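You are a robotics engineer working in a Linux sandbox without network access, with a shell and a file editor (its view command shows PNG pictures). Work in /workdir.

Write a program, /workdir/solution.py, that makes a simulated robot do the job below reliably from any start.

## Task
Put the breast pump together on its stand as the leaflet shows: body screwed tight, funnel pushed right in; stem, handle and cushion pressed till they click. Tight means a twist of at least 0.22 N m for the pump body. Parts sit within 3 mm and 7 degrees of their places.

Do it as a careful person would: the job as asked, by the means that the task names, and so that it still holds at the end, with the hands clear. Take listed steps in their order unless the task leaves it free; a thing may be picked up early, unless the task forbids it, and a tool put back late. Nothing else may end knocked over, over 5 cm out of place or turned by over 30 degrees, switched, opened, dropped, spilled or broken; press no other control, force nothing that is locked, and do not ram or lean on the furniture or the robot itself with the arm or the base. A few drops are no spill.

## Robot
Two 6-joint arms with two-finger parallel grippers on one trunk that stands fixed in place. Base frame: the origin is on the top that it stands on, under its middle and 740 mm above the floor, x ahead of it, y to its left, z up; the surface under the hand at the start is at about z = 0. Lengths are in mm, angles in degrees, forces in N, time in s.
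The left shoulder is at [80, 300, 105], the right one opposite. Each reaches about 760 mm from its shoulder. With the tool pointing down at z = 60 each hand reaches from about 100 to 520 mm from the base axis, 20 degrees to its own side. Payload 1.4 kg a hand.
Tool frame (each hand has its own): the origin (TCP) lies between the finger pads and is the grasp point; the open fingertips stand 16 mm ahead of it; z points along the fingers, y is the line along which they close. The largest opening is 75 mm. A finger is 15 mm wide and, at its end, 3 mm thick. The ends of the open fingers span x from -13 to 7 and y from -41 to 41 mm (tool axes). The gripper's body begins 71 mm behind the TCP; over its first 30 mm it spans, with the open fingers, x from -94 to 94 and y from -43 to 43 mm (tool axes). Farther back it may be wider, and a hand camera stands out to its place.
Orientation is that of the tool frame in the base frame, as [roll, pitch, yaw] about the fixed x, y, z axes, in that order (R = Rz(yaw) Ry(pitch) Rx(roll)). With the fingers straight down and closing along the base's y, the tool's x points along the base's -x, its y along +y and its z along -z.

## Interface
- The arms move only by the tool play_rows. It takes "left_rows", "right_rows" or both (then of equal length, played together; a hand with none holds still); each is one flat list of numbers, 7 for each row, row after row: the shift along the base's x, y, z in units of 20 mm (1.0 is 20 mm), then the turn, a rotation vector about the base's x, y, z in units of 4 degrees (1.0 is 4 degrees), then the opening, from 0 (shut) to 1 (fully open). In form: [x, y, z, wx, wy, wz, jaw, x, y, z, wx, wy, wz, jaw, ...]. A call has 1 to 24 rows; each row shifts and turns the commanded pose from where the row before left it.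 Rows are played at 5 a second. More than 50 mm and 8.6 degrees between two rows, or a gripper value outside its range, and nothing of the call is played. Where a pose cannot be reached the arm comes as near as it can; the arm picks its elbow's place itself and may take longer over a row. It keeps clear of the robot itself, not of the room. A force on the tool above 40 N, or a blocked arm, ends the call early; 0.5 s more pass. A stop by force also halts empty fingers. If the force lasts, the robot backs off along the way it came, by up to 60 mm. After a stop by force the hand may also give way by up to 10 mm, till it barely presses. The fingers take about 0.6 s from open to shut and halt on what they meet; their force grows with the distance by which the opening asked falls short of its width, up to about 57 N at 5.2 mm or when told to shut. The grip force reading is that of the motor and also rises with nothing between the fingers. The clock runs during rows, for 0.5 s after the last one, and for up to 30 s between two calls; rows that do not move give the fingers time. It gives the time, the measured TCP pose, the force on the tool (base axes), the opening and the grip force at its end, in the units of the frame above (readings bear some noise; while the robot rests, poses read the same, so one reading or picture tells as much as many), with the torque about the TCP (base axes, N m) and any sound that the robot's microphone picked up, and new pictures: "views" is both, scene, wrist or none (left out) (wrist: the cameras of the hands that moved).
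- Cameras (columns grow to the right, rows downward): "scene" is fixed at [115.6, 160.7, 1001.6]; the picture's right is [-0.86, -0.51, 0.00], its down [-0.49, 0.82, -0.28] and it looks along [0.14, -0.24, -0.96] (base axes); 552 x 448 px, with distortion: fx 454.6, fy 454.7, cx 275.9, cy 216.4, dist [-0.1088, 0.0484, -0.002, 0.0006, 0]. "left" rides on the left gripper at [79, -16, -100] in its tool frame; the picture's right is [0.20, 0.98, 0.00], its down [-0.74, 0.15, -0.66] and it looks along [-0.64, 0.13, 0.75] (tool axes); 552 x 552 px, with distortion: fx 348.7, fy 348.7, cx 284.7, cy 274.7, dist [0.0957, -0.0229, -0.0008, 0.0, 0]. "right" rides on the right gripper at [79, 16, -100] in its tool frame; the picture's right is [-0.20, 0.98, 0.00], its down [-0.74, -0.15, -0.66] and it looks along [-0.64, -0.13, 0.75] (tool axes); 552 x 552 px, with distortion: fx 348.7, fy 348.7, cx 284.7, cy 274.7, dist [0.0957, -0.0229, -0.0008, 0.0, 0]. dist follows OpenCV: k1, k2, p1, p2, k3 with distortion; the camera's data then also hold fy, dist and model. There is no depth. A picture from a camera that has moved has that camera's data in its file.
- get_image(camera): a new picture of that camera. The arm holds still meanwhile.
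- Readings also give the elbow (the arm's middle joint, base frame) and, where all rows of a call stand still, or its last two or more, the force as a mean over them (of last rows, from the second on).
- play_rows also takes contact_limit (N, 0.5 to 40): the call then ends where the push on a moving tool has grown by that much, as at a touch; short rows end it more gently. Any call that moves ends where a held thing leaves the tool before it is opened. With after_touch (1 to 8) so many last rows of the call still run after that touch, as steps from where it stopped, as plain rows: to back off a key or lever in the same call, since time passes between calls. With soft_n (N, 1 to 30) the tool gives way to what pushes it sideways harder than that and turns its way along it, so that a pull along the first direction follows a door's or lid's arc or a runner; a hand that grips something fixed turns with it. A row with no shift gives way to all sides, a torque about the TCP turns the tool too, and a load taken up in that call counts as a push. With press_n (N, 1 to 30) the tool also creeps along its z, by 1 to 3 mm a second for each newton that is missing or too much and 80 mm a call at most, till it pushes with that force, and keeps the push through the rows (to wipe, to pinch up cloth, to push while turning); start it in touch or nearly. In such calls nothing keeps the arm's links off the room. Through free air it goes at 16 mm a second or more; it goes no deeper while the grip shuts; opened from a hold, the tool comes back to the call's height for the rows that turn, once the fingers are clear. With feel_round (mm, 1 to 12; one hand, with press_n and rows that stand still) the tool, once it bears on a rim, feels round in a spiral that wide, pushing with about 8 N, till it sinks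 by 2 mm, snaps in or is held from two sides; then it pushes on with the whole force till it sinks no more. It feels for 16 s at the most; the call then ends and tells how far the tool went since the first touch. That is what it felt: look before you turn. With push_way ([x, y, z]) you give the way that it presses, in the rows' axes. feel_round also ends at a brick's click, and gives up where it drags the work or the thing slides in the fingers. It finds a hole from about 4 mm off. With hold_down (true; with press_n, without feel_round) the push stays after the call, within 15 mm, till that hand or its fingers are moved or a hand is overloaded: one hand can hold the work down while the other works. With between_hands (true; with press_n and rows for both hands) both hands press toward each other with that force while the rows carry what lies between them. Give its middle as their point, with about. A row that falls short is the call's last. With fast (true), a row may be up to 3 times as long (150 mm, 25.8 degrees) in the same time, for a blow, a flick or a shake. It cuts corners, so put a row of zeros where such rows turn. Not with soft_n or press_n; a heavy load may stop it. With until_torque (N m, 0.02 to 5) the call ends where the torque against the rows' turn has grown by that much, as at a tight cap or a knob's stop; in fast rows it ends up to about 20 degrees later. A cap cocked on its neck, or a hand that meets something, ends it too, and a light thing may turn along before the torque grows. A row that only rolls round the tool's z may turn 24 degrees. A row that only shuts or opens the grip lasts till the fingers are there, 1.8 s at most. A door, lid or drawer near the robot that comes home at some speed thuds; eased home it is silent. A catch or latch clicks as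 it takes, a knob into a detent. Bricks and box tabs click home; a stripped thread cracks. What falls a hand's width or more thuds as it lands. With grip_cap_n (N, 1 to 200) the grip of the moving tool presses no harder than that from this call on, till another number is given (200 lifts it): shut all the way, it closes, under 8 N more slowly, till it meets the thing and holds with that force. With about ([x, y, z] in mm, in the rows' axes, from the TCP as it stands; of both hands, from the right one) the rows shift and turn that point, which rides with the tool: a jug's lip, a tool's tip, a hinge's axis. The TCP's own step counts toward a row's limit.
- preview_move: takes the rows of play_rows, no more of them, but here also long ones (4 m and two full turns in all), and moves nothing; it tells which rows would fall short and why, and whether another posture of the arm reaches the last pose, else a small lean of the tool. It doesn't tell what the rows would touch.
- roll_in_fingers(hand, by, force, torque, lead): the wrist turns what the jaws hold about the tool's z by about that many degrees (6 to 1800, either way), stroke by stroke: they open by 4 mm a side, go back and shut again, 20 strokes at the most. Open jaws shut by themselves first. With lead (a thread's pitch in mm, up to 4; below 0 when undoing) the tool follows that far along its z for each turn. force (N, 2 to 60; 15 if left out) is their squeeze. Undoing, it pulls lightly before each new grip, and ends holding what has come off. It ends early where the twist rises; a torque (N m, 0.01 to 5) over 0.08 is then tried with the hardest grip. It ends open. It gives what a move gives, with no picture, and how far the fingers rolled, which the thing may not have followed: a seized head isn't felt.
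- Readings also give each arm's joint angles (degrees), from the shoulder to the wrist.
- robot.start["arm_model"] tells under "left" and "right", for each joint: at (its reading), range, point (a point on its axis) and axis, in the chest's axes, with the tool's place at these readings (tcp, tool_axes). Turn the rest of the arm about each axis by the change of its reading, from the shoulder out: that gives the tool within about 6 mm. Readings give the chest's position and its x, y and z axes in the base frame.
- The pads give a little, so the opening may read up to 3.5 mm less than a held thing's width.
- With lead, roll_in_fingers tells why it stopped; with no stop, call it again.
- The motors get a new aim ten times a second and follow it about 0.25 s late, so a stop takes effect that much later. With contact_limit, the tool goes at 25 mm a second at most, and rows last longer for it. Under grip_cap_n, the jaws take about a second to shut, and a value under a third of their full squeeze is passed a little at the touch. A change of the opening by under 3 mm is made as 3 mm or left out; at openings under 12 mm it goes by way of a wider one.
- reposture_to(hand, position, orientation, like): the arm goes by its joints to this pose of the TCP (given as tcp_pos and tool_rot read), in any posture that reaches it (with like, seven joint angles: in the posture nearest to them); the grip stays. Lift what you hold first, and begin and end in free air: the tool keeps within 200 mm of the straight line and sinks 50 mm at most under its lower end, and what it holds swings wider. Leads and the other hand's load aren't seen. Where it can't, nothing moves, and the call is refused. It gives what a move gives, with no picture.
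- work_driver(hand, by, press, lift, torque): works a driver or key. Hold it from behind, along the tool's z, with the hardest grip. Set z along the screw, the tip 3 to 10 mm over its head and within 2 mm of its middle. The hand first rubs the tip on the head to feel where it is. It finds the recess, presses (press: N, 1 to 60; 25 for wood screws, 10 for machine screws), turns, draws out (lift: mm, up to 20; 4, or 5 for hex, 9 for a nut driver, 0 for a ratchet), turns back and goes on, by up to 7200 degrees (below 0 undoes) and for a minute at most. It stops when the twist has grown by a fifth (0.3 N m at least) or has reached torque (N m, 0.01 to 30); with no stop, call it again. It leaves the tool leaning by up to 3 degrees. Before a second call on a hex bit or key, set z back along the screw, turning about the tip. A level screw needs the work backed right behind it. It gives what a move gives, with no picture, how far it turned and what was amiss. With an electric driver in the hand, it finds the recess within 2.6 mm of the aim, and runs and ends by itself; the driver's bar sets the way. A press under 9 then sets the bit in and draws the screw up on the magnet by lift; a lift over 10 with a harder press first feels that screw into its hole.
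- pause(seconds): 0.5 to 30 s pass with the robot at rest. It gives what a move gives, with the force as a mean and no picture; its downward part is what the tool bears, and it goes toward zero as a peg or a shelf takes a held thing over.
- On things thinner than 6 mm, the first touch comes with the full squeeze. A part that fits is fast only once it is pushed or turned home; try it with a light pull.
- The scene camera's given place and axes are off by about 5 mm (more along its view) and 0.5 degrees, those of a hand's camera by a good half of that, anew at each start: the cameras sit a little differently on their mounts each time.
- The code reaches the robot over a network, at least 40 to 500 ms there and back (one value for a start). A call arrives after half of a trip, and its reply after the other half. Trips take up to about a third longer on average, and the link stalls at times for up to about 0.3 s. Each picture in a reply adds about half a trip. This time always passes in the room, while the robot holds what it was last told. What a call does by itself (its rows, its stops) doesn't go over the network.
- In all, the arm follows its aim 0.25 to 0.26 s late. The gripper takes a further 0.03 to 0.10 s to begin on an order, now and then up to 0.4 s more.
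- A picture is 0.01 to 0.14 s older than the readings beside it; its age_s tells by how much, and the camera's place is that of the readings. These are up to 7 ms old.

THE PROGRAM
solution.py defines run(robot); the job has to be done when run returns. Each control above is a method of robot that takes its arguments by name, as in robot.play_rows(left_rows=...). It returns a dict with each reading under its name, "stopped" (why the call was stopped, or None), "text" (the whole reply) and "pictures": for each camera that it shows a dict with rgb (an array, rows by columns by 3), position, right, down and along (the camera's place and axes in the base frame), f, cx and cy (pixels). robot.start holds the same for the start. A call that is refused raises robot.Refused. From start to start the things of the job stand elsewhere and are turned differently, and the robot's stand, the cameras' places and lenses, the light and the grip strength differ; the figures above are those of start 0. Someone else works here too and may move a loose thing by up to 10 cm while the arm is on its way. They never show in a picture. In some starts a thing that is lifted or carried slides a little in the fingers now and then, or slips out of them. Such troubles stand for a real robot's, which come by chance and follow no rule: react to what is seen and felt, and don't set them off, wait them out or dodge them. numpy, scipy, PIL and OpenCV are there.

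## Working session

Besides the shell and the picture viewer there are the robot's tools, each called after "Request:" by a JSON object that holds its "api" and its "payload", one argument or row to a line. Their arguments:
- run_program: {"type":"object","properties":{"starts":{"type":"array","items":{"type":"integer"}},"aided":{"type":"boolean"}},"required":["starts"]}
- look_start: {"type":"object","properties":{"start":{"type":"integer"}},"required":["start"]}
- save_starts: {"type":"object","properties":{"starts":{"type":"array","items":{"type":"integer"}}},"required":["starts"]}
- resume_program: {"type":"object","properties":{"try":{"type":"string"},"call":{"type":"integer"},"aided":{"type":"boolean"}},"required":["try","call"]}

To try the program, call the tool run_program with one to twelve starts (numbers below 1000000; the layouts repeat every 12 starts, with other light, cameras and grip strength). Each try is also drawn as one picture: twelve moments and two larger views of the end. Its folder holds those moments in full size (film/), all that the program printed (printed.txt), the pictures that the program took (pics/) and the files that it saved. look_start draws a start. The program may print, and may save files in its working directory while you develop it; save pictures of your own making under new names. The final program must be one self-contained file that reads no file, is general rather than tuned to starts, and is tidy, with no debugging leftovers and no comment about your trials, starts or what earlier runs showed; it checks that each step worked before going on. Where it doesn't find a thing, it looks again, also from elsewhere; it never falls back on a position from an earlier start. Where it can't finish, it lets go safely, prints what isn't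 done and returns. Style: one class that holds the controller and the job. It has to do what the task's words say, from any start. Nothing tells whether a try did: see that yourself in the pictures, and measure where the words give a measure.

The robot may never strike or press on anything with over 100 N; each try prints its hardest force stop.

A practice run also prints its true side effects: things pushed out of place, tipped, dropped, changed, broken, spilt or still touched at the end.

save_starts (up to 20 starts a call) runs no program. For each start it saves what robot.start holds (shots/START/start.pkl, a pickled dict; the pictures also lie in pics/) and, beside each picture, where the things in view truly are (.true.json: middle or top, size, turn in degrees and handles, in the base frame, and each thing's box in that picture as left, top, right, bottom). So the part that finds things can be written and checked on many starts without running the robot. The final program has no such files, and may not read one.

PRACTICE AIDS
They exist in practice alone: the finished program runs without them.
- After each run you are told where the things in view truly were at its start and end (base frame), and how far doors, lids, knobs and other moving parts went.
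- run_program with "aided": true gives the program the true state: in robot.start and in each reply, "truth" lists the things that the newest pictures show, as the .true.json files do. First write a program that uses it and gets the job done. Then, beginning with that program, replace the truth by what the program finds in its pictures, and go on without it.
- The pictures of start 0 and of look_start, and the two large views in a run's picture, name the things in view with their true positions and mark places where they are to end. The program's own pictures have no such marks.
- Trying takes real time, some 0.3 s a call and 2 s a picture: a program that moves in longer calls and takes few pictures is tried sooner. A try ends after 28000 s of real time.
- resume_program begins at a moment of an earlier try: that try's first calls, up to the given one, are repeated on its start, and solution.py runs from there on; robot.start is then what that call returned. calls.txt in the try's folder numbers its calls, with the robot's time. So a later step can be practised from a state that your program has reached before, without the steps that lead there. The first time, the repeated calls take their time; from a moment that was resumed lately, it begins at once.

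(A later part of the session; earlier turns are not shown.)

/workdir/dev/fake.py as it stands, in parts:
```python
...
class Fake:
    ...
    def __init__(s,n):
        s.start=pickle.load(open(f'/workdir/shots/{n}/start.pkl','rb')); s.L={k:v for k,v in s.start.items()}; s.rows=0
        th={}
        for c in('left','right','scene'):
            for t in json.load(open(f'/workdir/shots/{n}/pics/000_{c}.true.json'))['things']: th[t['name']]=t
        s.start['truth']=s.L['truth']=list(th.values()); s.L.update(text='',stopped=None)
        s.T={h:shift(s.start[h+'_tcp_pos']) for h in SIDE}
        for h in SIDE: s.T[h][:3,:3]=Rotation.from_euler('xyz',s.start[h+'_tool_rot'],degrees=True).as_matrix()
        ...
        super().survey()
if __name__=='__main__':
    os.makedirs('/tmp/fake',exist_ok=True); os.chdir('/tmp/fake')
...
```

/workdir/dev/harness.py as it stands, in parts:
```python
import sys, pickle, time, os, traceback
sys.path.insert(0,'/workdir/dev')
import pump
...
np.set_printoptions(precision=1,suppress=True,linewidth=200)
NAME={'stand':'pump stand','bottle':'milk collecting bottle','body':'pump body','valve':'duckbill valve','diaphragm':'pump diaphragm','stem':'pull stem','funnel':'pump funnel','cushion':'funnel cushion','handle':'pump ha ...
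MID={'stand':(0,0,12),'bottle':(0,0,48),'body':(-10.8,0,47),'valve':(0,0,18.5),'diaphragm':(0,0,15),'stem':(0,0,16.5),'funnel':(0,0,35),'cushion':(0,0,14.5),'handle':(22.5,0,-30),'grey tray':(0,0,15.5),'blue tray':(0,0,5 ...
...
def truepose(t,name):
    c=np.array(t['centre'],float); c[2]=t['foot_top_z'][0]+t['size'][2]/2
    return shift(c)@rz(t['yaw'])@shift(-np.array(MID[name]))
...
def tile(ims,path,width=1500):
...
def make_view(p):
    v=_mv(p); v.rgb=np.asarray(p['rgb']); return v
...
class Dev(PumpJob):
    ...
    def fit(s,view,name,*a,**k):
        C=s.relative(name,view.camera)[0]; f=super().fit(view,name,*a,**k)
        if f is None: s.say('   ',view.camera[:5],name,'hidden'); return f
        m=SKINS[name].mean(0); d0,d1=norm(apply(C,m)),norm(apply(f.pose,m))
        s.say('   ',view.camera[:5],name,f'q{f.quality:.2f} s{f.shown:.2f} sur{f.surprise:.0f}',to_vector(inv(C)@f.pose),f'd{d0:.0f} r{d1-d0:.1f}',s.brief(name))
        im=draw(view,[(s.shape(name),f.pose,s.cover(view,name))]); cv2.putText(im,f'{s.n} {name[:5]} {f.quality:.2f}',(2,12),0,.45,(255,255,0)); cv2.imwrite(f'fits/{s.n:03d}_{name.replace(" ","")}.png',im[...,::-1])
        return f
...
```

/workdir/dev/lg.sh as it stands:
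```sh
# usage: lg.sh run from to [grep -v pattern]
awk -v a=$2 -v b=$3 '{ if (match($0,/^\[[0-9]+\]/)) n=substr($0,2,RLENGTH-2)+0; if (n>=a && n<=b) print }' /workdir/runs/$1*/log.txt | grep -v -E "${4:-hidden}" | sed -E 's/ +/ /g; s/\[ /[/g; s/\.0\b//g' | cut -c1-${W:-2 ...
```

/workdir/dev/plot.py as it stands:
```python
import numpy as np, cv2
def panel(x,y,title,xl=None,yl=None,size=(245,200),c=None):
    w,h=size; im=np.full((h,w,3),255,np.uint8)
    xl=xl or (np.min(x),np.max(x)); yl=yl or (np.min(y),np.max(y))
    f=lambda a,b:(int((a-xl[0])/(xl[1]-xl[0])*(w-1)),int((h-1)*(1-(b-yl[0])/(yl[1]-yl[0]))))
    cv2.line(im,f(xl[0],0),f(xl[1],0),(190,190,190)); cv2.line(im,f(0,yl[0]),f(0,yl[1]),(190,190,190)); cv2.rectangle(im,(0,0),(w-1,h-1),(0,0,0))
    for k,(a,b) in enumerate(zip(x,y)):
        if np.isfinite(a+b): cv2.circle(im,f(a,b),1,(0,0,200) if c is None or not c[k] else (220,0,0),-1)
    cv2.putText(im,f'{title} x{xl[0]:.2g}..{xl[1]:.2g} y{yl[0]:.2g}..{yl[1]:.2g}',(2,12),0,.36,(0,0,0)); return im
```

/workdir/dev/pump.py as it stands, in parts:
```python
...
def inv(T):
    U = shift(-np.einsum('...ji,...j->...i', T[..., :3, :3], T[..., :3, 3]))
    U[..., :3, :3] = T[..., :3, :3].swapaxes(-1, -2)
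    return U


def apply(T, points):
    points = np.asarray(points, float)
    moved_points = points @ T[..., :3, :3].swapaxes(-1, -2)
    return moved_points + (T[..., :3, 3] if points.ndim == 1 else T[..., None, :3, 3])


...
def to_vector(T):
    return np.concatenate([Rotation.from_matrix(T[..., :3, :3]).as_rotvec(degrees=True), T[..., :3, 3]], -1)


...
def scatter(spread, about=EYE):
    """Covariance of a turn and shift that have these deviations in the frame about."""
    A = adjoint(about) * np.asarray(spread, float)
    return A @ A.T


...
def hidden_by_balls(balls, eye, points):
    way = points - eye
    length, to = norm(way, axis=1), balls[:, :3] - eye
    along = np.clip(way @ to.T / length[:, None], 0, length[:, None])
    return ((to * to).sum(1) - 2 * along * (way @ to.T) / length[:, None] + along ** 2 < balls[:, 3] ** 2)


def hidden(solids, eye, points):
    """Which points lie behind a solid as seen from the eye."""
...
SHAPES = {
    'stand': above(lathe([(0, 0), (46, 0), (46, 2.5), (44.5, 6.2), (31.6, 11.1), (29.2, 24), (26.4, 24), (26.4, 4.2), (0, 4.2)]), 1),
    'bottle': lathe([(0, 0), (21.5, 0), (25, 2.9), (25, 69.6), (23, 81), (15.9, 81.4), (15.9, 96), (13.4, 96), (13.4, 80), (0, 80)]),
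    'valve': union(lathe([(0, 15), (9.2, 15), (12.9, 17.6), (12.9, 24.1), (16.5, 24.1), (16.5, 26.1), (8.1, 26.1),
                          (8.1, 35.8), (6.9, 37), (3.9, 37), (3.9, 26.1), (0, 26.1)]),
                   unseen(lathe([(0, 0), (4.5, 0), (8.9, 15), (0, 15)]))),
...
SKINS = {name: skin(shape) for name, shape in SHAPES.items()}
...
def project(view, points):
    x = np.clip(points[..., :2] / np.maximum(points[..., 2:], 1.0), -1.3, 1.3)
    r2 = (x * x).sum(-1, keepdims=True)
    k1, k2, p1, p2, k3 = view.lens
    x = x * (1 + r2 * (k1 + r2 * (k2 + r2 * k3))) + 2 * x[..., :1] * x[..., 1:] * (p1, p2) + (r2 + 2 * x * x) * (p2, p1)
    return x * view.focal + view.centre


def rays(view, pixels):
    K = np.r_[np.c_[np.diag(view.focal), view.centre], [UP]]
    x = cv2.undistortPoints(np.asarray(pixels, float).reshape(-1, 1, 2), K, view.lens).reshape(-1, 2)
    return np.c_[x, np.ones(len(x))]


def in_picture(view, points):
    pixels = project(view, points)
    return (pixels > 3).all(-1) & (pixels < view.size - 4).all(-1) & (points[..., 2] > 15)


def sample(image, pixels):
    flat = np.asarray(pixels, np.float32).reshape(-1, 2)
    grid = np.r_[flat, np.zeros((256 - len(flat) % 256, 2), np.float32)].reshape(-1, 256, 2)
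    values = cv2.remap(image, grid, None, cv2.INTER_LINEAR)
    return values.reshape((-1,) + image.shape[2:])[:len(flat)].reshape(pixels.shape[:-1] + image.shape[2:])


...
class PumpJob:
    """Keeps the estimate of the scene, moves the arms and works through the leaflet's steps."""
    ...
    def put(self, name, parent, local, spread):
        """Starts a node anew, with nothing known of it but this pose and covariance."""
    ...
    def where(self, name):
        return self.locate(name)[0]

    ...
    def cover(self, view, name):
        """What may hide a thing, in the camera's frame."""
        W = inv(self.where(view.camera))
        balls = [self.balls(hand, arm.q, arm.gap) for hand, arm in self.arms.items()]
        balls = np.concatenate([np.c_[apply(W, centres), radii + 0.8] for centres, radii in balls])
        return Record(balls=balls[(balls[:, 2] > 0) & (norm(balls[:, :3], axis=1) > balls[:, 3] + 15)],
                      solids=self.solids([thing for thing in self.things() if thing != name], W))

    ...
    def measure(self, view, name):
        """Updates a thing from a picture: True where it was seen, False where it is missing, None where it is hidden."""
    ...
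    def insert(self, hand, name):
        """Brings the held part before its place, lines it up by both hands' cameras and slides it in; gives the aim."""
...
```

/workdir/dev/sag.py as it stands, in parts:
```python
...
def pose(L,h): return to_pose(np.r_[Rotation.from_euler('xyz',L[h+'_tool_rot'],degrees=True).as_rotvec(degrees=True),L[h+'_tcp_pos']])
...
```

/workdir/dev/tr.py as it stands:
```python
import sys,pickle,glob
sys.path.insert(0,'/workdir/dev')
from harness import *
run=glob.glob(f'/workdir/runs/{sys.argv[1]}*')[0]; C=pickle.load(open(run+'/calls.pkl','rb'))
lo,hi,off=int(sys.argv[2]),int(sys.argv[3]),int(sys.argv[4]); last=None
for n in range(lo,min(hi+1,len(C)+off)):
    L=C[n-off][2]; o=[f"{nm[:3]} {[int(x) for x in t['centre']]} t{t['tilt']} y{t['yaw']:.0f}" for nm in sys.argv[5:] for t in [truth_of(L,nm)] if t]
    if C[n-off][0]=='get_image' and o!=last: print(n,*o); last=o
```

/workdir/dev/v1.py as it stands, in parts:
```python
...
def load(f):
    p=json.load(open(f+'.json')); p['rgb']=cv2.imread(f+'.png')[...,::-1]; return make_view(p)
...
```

Request:
{"api": "resume_program", "payload": {
  "try": "031_start19",
  "call": 481,
  "aided": true
}}

```text
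start 19: the program ran to its end; ended at 776 s after 56 calls; force stops 0; side effects: none; picture: runs/036_start19/film.png
truly, at the start (base frame, mm): pump stand middle [265.0, 183.0, 12.0], turned 89.0 degrees; milk collecting bottle middle [305.0, 380.0, 52.0], turned -90.0 degrees; duckbill valve middle [240.0, 286.0, 19.0], turned 160.0 degrees; pump diaphragm middle [149.0, 33.0, 15.0], turned 55.0 degrees; pump funnel middle [260.0, -105.0, 39.0], turned -91.0 degrees; pump body middle [295.0, 485.0, 51.0], turned -90.0 degrees; pull stem middle [181.0, -160.0, 21.0], turned -91.0 degrees; pump handle middle [321.0, -178.0, 56.0], turned -91.0 degrees; funnel cushion middle [244.0, -207.0, 19.0], turned -91.0 degrees; breast pump leaflet middle [523.0, 211.0, 133.0], turned -92.0 degrees; yellow whale t-shirt middle [504.0, -247.0, 33.0], its own corners (two of the hem, then the upper outer ends) [[592.0, -212.0, 13.0], [510.0, -207.0, 2.0], [427.0, -179.0, 4.0], [539.0, -339.0, 1.0]], the middle of its top edge [423.0, -285.0, 6.0], 21% lying open; blue drying tray middle [253.0, -157.0, 53.0], turned -91.0 degrees; grey drying tray middle [250.0, 440.0, 16.0], turned -90.0 degrees; folded blue t-shirt middle [494.0, 544.0, 30.0], turned 91.0 degrees; folded grey t-shirt middle [498.0, 551.0, 10.0], turned 89.0 degrees
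truly, at the end (base frame, mm): pump stand middle [262.0, 187.0, 12.0], turned 86.0 degrees; milk collecting bottle middle [262.0, 188.0, 53.0], turned 164.0 degrees; pump funnel middle [245.0, 138.0, 164.0], turned -55.0 degrees; pump body middle [259.0, 178.0, 136.0], turned 72.0 degrees; pull stem middle [262.0, 188.0, 202.0], turned -45.0 degrees; pump handle middle [269.0, 209.0, 145.0], turned 72.0 degrees; funnel cushion middle [237.0, 114.0, 180.0], turned -34.0 degrees; breast pump leaflet middle [523.0, 211.0, 133.0], turned -92.0 degrees; blue drying tray middle [253.0, -157.0, 53.0], turned -91.0 degrees; grey drying tray middle [250.0, 440.0, 16.0], turned -90.0 degrees
```

```bash
cd /workdir; W=190 sh dev/lg.sh 036 0 999 "hidden| body q| funnel q"
```

```text
[484] right cushion q0.77 s0.93 sur15 [-1.1 -0.4 -0.1 3. -3.2 2.5] d204 r-4.3 e[-1.8 -0.4 -0.5] t0
[484] GRASP cushion right cost 0.7 lean 7 
[486] right cushion q0.76 s0.93 sur13 [-1.1 -0.3 -0. 0.9 -2.2 2.9] d176 r-3.5 e[-2.2 -1.8 -0.5] t0
[489] right cushion q0.76 s0.93 sur13 [-1.1 -0.7 0. -0. -2.3 1.6] d150 r-2.4 e[-2.2 -1.9 -0.4] t0
[491] gap 54
[494] right cushion q0.67 s0.92 sur1 [-0.9 0.4 0.5 -0.2 -1. -0.1] d148 r-0.4 e[-1.2 -1.2 0.7] t0
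[496] right cushion q0.59 s0.91 sur0 [0.2 -0. 0.4 0. 0.1 -0.1] d148 r0.1 e[2.5 0.2 -0.7] t56
[498] left cushion q0.46 s0.86 sur4 [-0.9 -0.5 0. 0.1 1.1 0.5] d214 r-0 e[2.5 0.3 -0.8] t56
[498] left cushion q0.55 s0.88 sur1 [1.4 -2.8 -0.1 1.4 2.2 1.2] d214 r0.7 e[2.5 0.3 -0.8] t56
[503] right cushion q0.61 s0.91 sur1 [0.2 -0.3 -0.2 0.2 0.1 -0.2] d148 r0.2 e[0.5 1.3 -0.7] t57
[504] left cushion q0.48 s0.74 sur1 [0.2 -0.3 -0.1 -0.1 -0. -0.3] d208 r-0.2 e[0.4 1.1 -0.8] t57
[507] right cushion q0.61 s0.91 sur0 [0. 0.1 -0.1 -0.1 0. -0.1] d148 r0.1 e[1.6 1.6 -0.5] t56
[508] left cushion q0.59 s0.54 sur1 [0. -0.6 0. 0. -0.3 0.1] d210 r-0.2 e[1.6 1.6 -0.5] t56
[508] in cushion 2.5 [2. 3.2 2.2] F [-1. -2. 0.2] gap 48.3
[513] right cushion q0.58 s0.93 sur1 [0.4 -0.6 0.1 2. 0.9 -1. ] d158 r0.7 e[0.6 -0.4 -0.5] t57
[516] GRASP handle left cost 2.2 lean 49 
[518] left handle q0.47 s0.53 sur6 [0.6 -0.7 0.2 2.3 -2.6 -0.6] d136 r0.2 e[-1.8 3. 1. ] t0
[518] left handle q0.47 s0.53 sur5 [0.5 -0.8 0.3 2.2 -2.7 -0.6] d136 r0.3 e[-1.8 3. 1. ] t0
[518] left handle q0.47 s0.54 sur0 [0.9 -1.1 0.5 2.6 -2.5 -0.7] d136 r-0.1 e[-1.8 3. 1. ] t0
[521] left handle q0.41 s0.67 sur1 [-0.3 -0.3 0.3 0.2 0.3 -0.1] d127 r-0.4 e[0.9 3.1 0.2] t0
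[521] left handle q0.41 s0.67 sur0 [-0.4 -0.3 0.3 0.2 0.3 -0.1] d127 r-0.4 e[0.9 3.1 0.2] t0
[521] left handle q0.41 s0.67 sur0 [-0.4 -0.3 0.4 0.2 0.3 -0.1] d127 r-0.4 e[0.9 3.1 0.2] t0
[523] gap 48.6
[524] F4 F [0.2 -1.5 0.7] [-0.03, 0.05, 0.01] off [-0. -0.2 -1.3] [-0. -0. -0.] gap 32.7 | H [-1.7 0.1 1.3] [-0.2 -1. -0.3]
[525] F4 F [-0.9 -1.7 0.8] [-0.02, 0.02, 0.01] off [-0. -0.2 -1.4] [-0. -0. -0.] gap 32.7 | H [-1.6 0.3 0.2] [-0.2 -1. -0.2]
[526] F4 F [-0.3 -1.1 0.8] [-0.04, 0.01, 0] off [-0. -0.2 -1.4] [-0. -0. -0.] gap 32.7 | H [-1.9 0.4 1.8] [-0.2 -1.1 -0.2]
[527] F8 F [-0.8 -3.4 3.2] [-0.03, 0.04, 0.04] off [0.4 1.2 -1. ] [0.1 -0.1 0. ] gap 32.4 | H [-0.2 4. 3.3] [-0.9 -1.9 -0.4]
[528] F12 F [-1.8 -5.5 5.4] [-0.06, 0.04, 0.04] off [0.6 1.7 -1.5] [0.3 -0.3 -0.2] gap 32.1 | H [-1.1 3.8 5.8] [-0.7 -2.4 -0.6]
[529] F16 F [-4.1 -10.8 6.3] [-0.01, 0.01, 0.01] off [1.2 2.4 -2.2] [-0.2 -0.1 0. ] gap 31.9 | H [2.9 8.3 8.5] [-1.2 -3.2 -0.6]
[530] ! play_rows None ['heard: snap']
[530] F19 F [-3.8 -11. 8.5] [0.01, 0.03, 0.04] off [1.6 3. -3.1] [-0.1 -0.2 0. ] gap 31.6 | H [1. 10.3 8.6] [-1.3 -3.7 -0.6]
[536] right cushion q0.64 s0.94 sur2 [0.3 -1.4 0.2 0.5 -1.4 2.5] d160 r-2.8 e[3.4 1.4 -1.1] t58
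[536] PLACE cushion True [0.9 1. 0.6] true [237, 114, 180] z[139, 221] t58 y-34 err [2.1 0.1 -0.7] t57.8 y-47
[537] TRUE stand [262, 187, 12] t0 y86 | bottle [262, 188, 53] t0 y164 | body [259, 178, 136] t0 y72 | stem [262, 188, 202] t0 y-45 | handle [269, 209, 145] t0 y72 | funnel [245, 138, 164] t
[537] CHECKPOINT cushion cpu 9
```

```bash
cd /workdir; ls shots shots/0 shots/0/pics; python - <<'E'
import sys,pickle; sys.path.insert(0,'dev')
from harness import *
ims=[np.asarray(pickle.load(open(f'shots/{n}/start.pkl','rb'))['pictures']['scene']['rgb']) for n in range(12)]
tile(ims,'pics/m.png',1700)
E
```

```text
shots:
0
1
10
11
2
3
4
5
6
7
8
9

shots/0:
pics
start.pkl

shots/0/pics:
000_left.json
000_left.png
000_left.true.json
000_right.json
000_right.png
000_right.true.json
000_scene.json
000_scene.png
000_scene.true.json
```

View /workdir/pics/m.png

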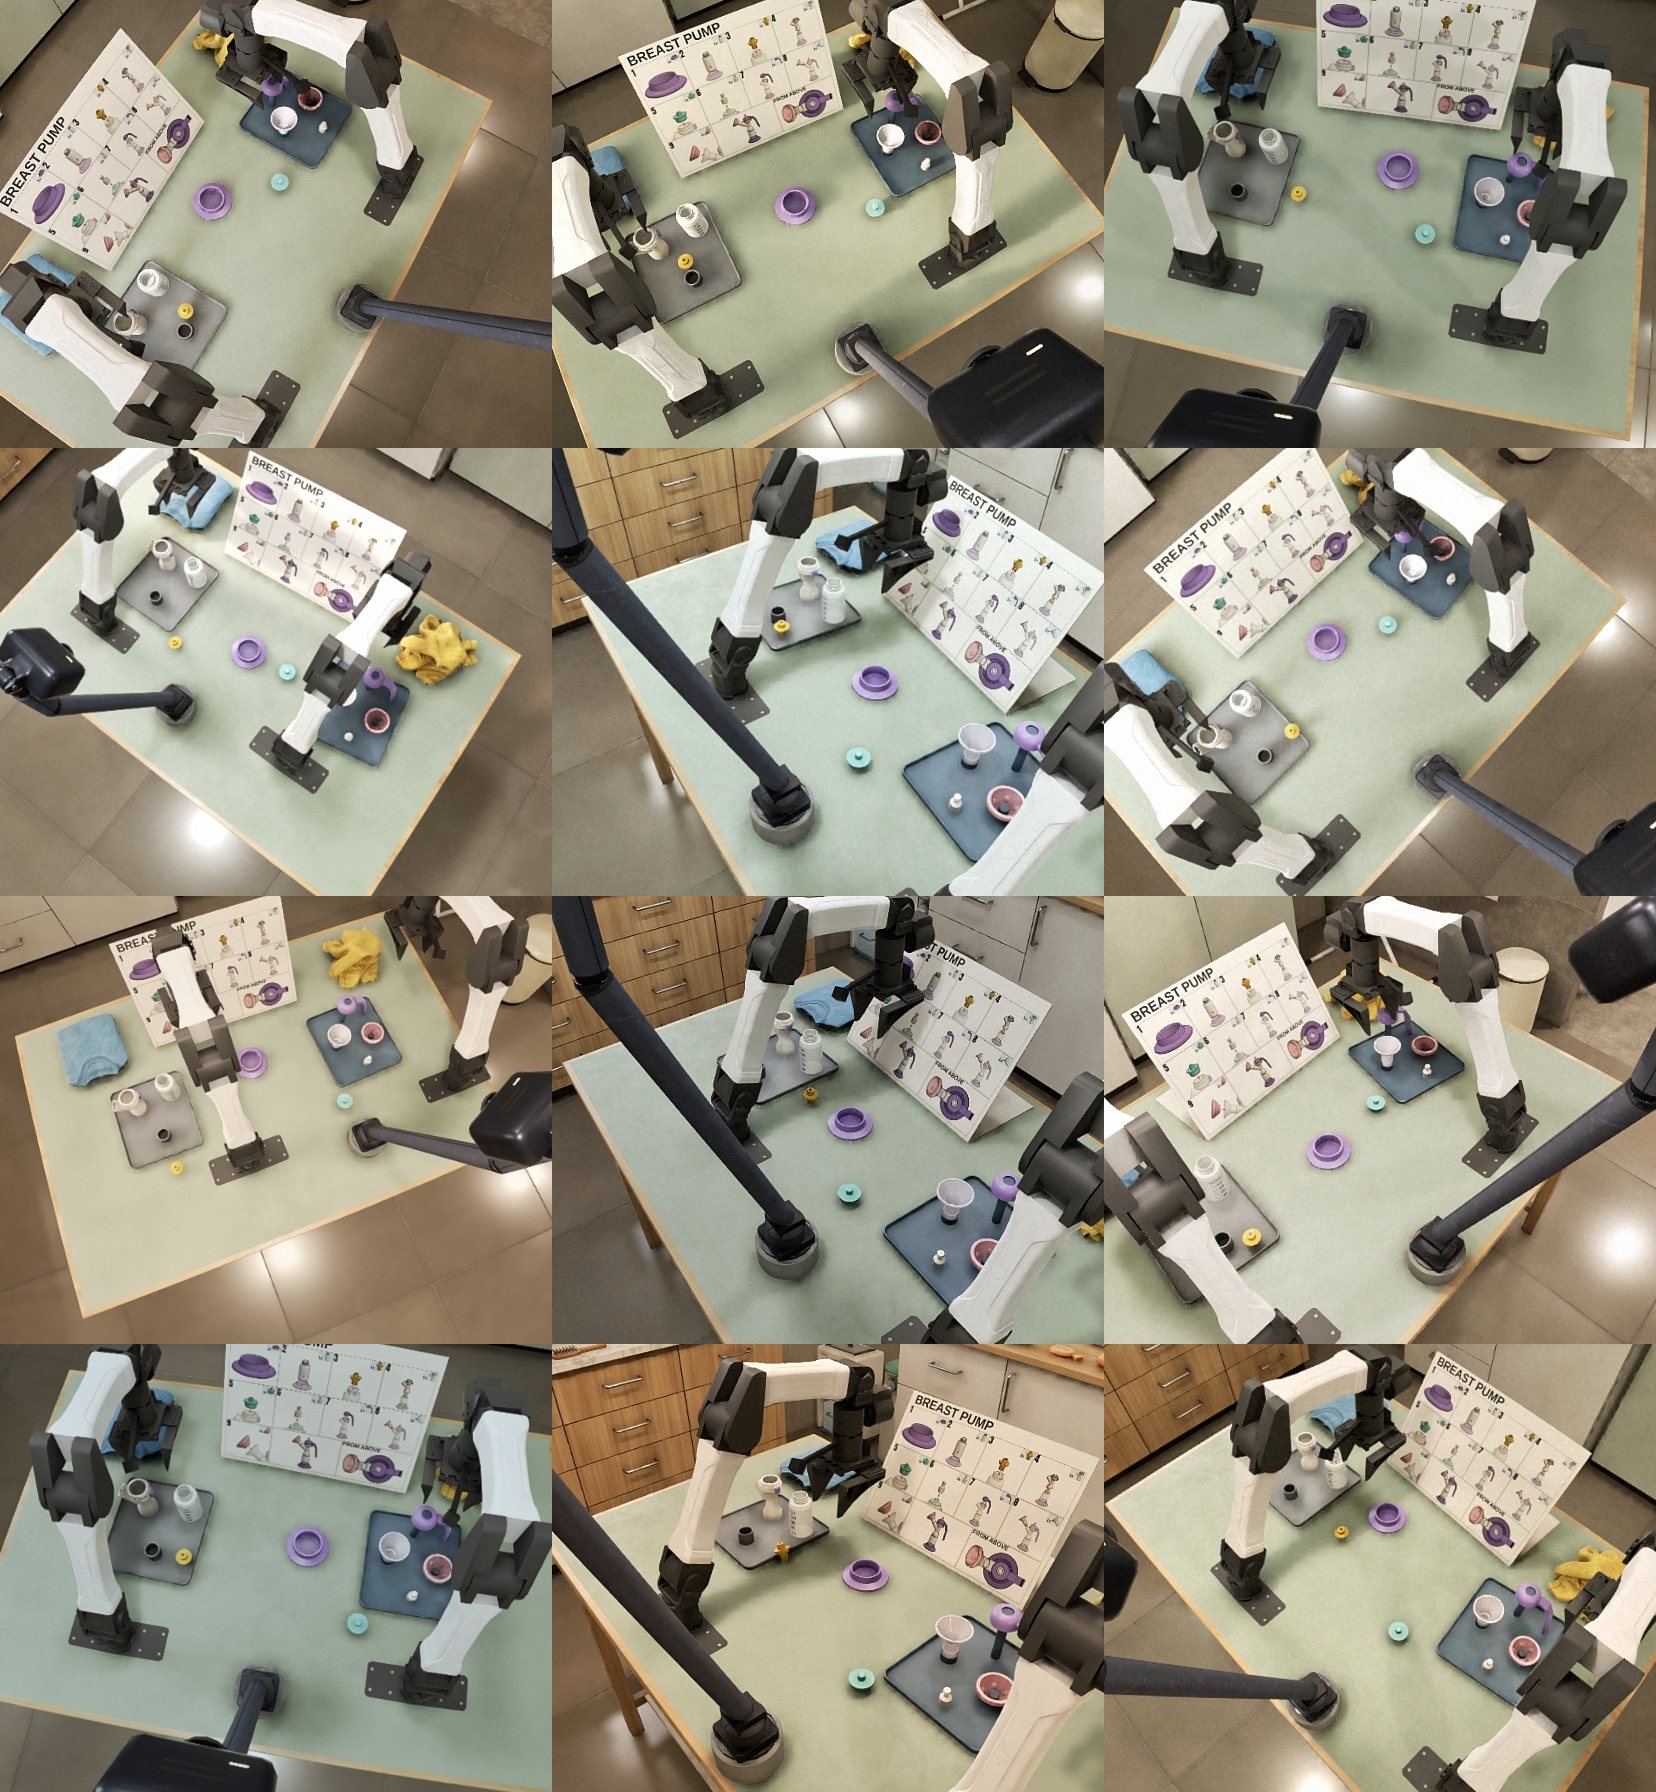

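Request:
{"api": "save_starts", "payload": {
  "starts": [24,25,26,27,28,29,30,31,32,33,34,35,36,37,38,39,40,41,42,43]
}}

```text
shots/24: start.pkl, pics/000_scene.true.json, pics/000_right.true.json, pics/000_left.true.json
shots/25: start.pkl, pics/000_scene.true.json, pics/000_right.true.json, pics/000_left.true.json
shots/26: start.pkl, pics/000_scene.true.json, pics/000_right.true.json, pics/000_left.true.json
shots/27: start.pkl, pics/000_scene.true.json, pics/000_right.true.json, pics/000_left.true.json
shots/28: start.pkl, pics/000_scene.true.json, pics/000_right.true.json, pics/000_left.true.json
shots/29: start.pkl, pics/000_scene.true.json, pics/000_right.true.json, pics/000_left.true.json
shots/30: start.pkl, pics/000_scene.true.json, pics/000_right.true.json, pics/000_left.true.json
shots/31: start.pkl, pics/000_scene.true.json, pics/000_right.true.json, pics/000_left.true.json
shots/32: start.pkl, pics/000_scene.true.json, pics/000_right.true.json, pics/000_left.true.json
shots/33: start.pkl, pics/000_scene.true.json, pics/000_right.true.json, pics/000_left.true.json
shots/34: start.pkl, pics/000_scene.true.json, pics/000_right.true.json, pics/000_left.true.json
shots/35: start.pkl, pics/000_scene.true.json, pics/000_right.true.json, pics/000_left.true.json
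shots/36: start.pkl, pics/000_scene.true.json, pics/000_right.true.json, pics/000_left.true.json
shots/37: start.pkl, pics/000_scene.true.json, pics/000_right.true.json, pics/000_left.true.json
shots/38: start.pkl, pics/000_scene.true.json, pics/000_right.true.json, pics/000_left.true.json
shots/39: start.pkl, pics/000_scene.true.json, pics/000_right.true.json, pics/000_left.true.json
shots/40: start.pkl, pics/000_scene.true.json, pics/000_right.true.json, pics/000_left.true.json
shots/41: start.pkl, pics/000_scene.true.json, pics/000_right.true.json, pics/000_left.true.json
shots/42: start.pkl, pics/000_scene.true.json, pics/000_right.true.json, pics/000_left.true.json
shots/43: start.pkl, pics/000_scene.true.json, pics/000_right.true.json, pics/000_left.true.json
```

```bash
cd /workdir; cat > dev/col.py <<'E'
import sys,json,glob; sys.path.insert(0,'/workdir/dev')
from harness import *
from plot import panel
np.set_printoptions(precision=2)
class R: 
    def __init__(s,n): s.start=pickle.load(open(f'/workdir/shots/{n}/start.pkl','rb'))
def things(n):
    th={}
    for c in('left','right','scene'):
        for t in json.load(open(f'/workdir/shots/{n}/pics/000_{c}.true.json'))['things']: th[t['name']]=t
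    return {k:th[v] for k,v in NAME.items() if v in th}
if __name__=='__main__':
  S={}
  for n in sorted(map(int,os.listdir('shots'))):
    r=R(n); s=PumpJob(r); th=things(n)
    for k,t in th.items(): s.put(k,None,truepose(t,k),scatter((.1,.1,1,1,1,.5)))
    v=make_view(r.start['pictures']['scene']); v.camera='scene camera'
    for k in ('stand','blue tray','diaphragm','valve','grey tray'):
        if k in th: s.measure(v,k)
    W=inv(s.where(v.camera)); P=apply(W,np.stack(np.meshgrid(np.arange(100,500,10),np.arange(-400,500,10),0),-1).reshape(-1,3)); P=P[in_picture(v,P)]
    L=np.log(v.image+10); c=sample(L,project(v,P)); g=2*c[:,1]-c[:,0]-c[:,2]; tab=np.median(c[g>np.median(g)],0); print(n,np.exp(tab).round(),end=';')
    cv=s.cover(v,None); ok=~hidden_by_balls(cv.balls,np.zeros(3),P).any(1)&~hidden(cv.solids,np.zeros(3),P); S.setdefault('table',[]).append((c-tab)[ok][::10])
    for k in th:
        if th[k]['tilt']>5: continue
        f=s.fit(v,k)
        if not f or f.shown<.7 or f.quality<.35: continue
        px=project(v,apply(f.pose,SKINS[k])); px=np.random.uniform(px.min(0),px.max(0),(400,2)); d=apply(f.pose,SKINS[k].mean(0))[2]
        sol=[(f.pose@a,b) for a,b in SHAPES[k].solids]; ins=np.all([hidden(sol,np.zeros(3),rays(v,px+o)*3000) for o in((1,0),(-1,0),(0,1),(0,-1))],0)
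        cv=s.cover(v,k); P=rays(v,px)*(d-15); ins&=~hidden_by_balls(cv.balls,np.zeros(3),P).any(1)&~hidden(cv.solids,np.zeros(3),P)&in_picture(v,P)
        S.setdefault(k,[]).append((sample(L,px[ins])-tab)[:60])
  ims=[]; print()
  for k,c in S.items():
    med=np.array([np.median(np.c_[x[:,0]-x[:,1],x[:,2]-x[:,1],x[:,1]],0) for x in c if len(x)]); c=np.concatenate(c); a,b,l=c[:,0]-c[:,1],c[:,2]-c[:,1],c[:,1]
    print(k,len(med),'median',np.median(med,0),'sd of medians',med.std(0))
    ims+=[panel(a,b,k+' b|a',(-.8,1),(-1.2,.9),(210,190)),panel(l,(a+b)/2,'m|lum',(-2,.8),(-.6,.8),(160,190))]
  tile(ims,'pics/m.png')
E
python dev/col.py
```

```text
0 [192. 193. 169.];1 [187. 189. 157.];2 [161. 171. 147.];3 [212. 217. 200.];4 [194. 207. 192.];5 [206. 212. 190.];6 [195. 190. 159.];7 [170. 179. 162.];8 [212. 213. 191.];9 [161. 176. 162.];10 [197. 191. 156.];11 [201. 200. 169.];24 [174. 186. 167.];25 [195. 193. 166.];26 [199. 205. 184.];27 [189. 200. 181.];28 [165. 171. 154.];29 [211. 214. 199.];30 [166. 183. 164.];31 [196. 203. 189.];32 [204. 209. 192.];33 [180. 180. 160.];34 [192. 201. 189.];35 [154. 163. 147.];36 [223. 217. 194.];37 [188. 191. 166.];38 [191. 199. 179.];39 [190. 208. 193.];40 [210. 214. 189.];41 [181. 187. 164.];42 [176. 180. 155.];43 [180. 185. 169.];
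table 32 median [0.   0.01 0.02] sd of medians [0.   0.01 0.02]
stand 30 median [ 0.2   0.38 -0.4 ] sd of medians [0.02 0.04 0.11]
bottle 28 median [ 0.03  0.07 -0.01] sd of medians [0.01 0.02 0.06]
body 23 median [ 0.07  0.02 -0.11] sd of medians [0.01 0.02 0.12]
valve 29 median [ 0.14 -0.49  0.04] sd of medians [0.04 0.1  0.14]
diaphragm 31 median [-0.17  0.07  0.13] sd of medians [0.02 0.01 0.04]
stem 30 median [0.05 0.07 0.06] sd of medians [0.01 0.03 0.13]
funnel 28 median [0.05 0.13 0.06] sd of medians [0.01 0.02 0.08]
cushion 20 median [ 0.33  0.11 -0.65] sd of medians [0.04 0.02 0.28]
blue tray 17 median [-0.1   0.19 -0.65] sd of medians [0.01 0.02 0.17]
leaflet 24 median [0.06 0.06 0.11] sd of medians [0.01 0.02 0.05]
grey tray 16 median [ 0.04  0.07 -0.24] sd of medians [0.01 0.01 0.12]
handle 12 median [ 0.2   0.4  -0.36] sd of medians [0.03 0.04 0.19]
```

View /workdir/pics/m.png

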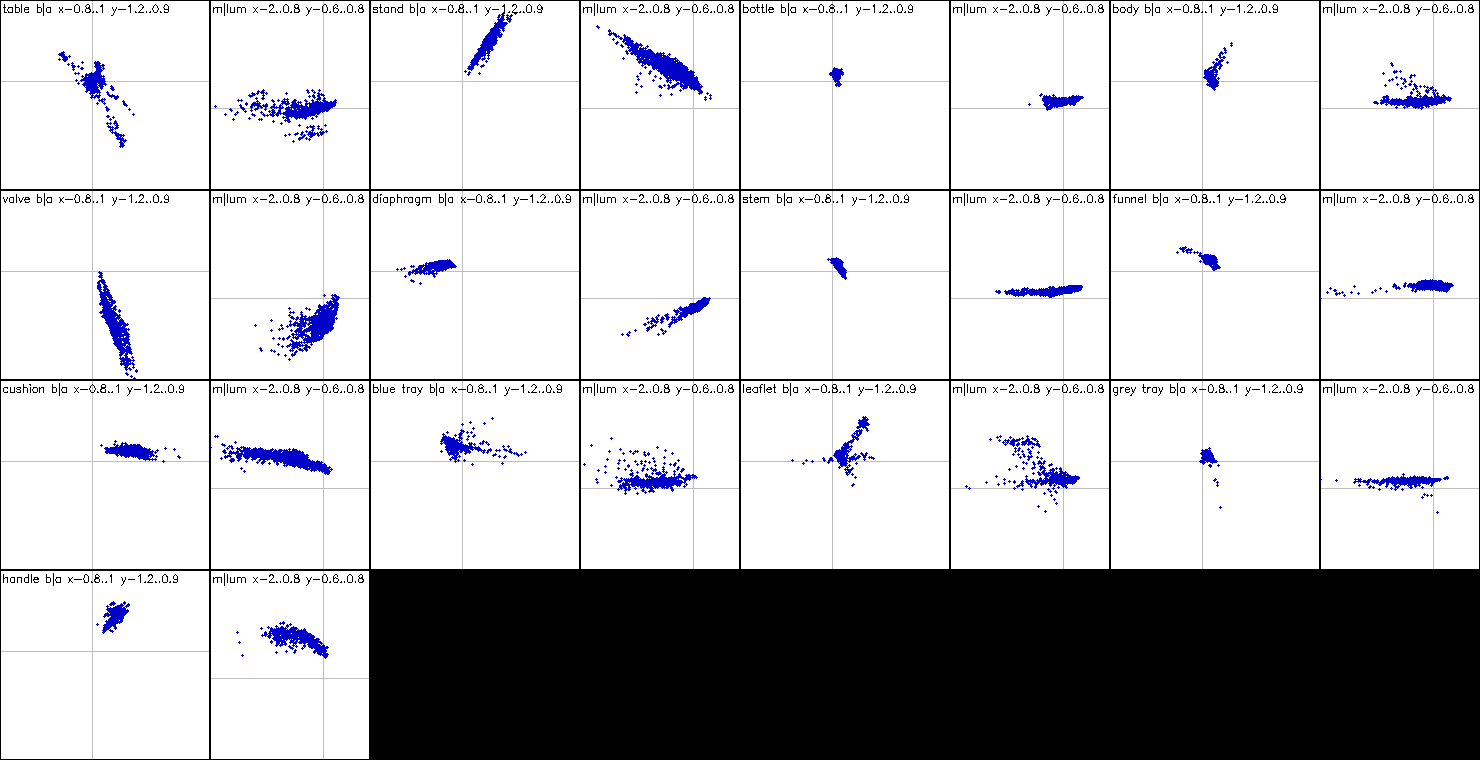

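```bash
cd /workdir; python - <<'E'
import sys; sys.path.insert(0,'dev')
from col import *
D={}
for n in sorted(map(int,os.listdir('shots'))):
    th=things(n)
    for tr,ps in(('grey tray',('bottle','body')),('blue tray',('funnel','handle','cushion','stem'))):
        for p in ps:
            if tr in th and p in th: D.setdefault(p,[]).append(np.r_[to_vector(inv(truepose(th[tr],tr))@truepose(th[p],p))[2:],th[p]['tilt']])
    if n<12 or th.get('valve',{'tilt':0})['tilt']: print(n,'valve',th.get('valve') and (th['valve']['centre'],th['valve']['tilt']),'leaf',th['leaflet']['centre'][:2],th['leaflet']['yaw'],[th[t]['yaw'] for t in('grey tray','blue tray') if t in th])
for p,d in D.items(): print(p,np.median(d,0),np.abs(d-np.median(d,0)).max(0))
E
grep -h "TRUE stand" runs/031_start23/log.txt | head -2 | cut -c1-60; python dev/tr.py 031_start23 0 60 0 stand | head -4; ls runs | tr '\n' ' ' | cut -c1-900
```

```text
0 valve ([316.0, 194.0, 23.0], 0) leaf [621.0, 5.0] -87.0 [-90.0, -91.0]
1 valve ([335.0, 228.0, 23.0], 0) leaf [616.0, -56.0] -93.0 [-92.0, -91.0]
2 valve ([254.0, 161.0, 19.0], 0) leaf [583.0, -30.0] -87.0 [-93.0, -91.0]
3 valve ([126.0, 105.0, 19.0], 0) leaf [527.0, -29.0] -85.0 [-90.0, -80.0]
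4 valve ([219.0, 373.0, 23.0], 0) leaf [566.0, 153.0] -95.0 [-95.0, -95.0]
5 valve ([291.0, 150.0, 23.0], 0) leaf [607.0, -82.0] -90.0 [-90.0, -84.0]
6 valve ([102.0, 475.0, 19.0], 0) leaf [538.0, 221.0] -91.0 [-90.0, -87.0]
7 valve ([240.0, 286.0, 19.0], 0) leaf [523.0, 211.0] -92.0 [-90.0, -91.0]
8 valve ([255.0, 197.0, 23.0], 0) leaf [621.0, -84.0] -86.0 [-95.0, -101.0]
9 valve ([239.0, 199.0, 23.0], 0) leaf [579.0, -39.0] -93.0 [-93.0, -91.0]
10 valve ([311.0, 335.0, 17.0], 26) leaf [636.0, 131.0] -88.0 [-91.0, -90.0]
11 valve ([299.0, 247.0, 19.0], 0) leaf [622.0, 123.0] -94.0 [-90.0, -82.0]
34 valve ([311.0, 335.0, 17.0], 26) leaf [636.0, 131.0] -88.0 [-91.0, -90.0]
bottle [ 0. 60. 55.  4.  0.] [0.   0.89 0.52 0.   0.  ]
body [  0.  -34.2  45.    4.    0. ] [0.   1.58 0.76 0.   0.  ]
funnel [  0.   -52.1    5.11   4.     0.  ] [0.   1.   0.98 0.   0.  ]
handle [ 0.   -2.67 68.03 86.    0.  ] [0.   1.19 0.68 0.   0.  ]
cushion [ 0.   50.15 -8.13  4.    0.  ] [0.   0.58 1.   0.   0.  ]
stem [  0.     5.11 -71.92   4.     0.  ] [0.   0.89 0.51 0.   0.  ]
[56]    TRUE stand [463.0, 276.0, 12.0] t0 y155 | bottle [46
[91]    TRUE stand [463.0, 276.0, 12.0] t0 y155 | bottle [46
3 sta [415, 212, 12] t0 y157
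19 sta [463, 276, 12] t0 y155
002_start10 003_start0 004_start1 005_start0 006_start2 006_start8 006_start9 007_start0 008_start0 009_start0 010_start0 011_start0 012_start0 013_start0 014_start0 015_start0 016_start0 017_start0 018_start0 019_start0 020_start0 021_start0 022_start0 023_start0 024_start0 025_start0 026_start0 027_start11 027_start2 027_start6 028_start6 029_start6 030_start6 031_start12 031_start13 031_start14 031_start15 031_start16 031_start17 031_start19 031_start20 031_start21 031_start22 031_start23 032_start17 033_start17 034_start17 035_start20 036_start19 
```

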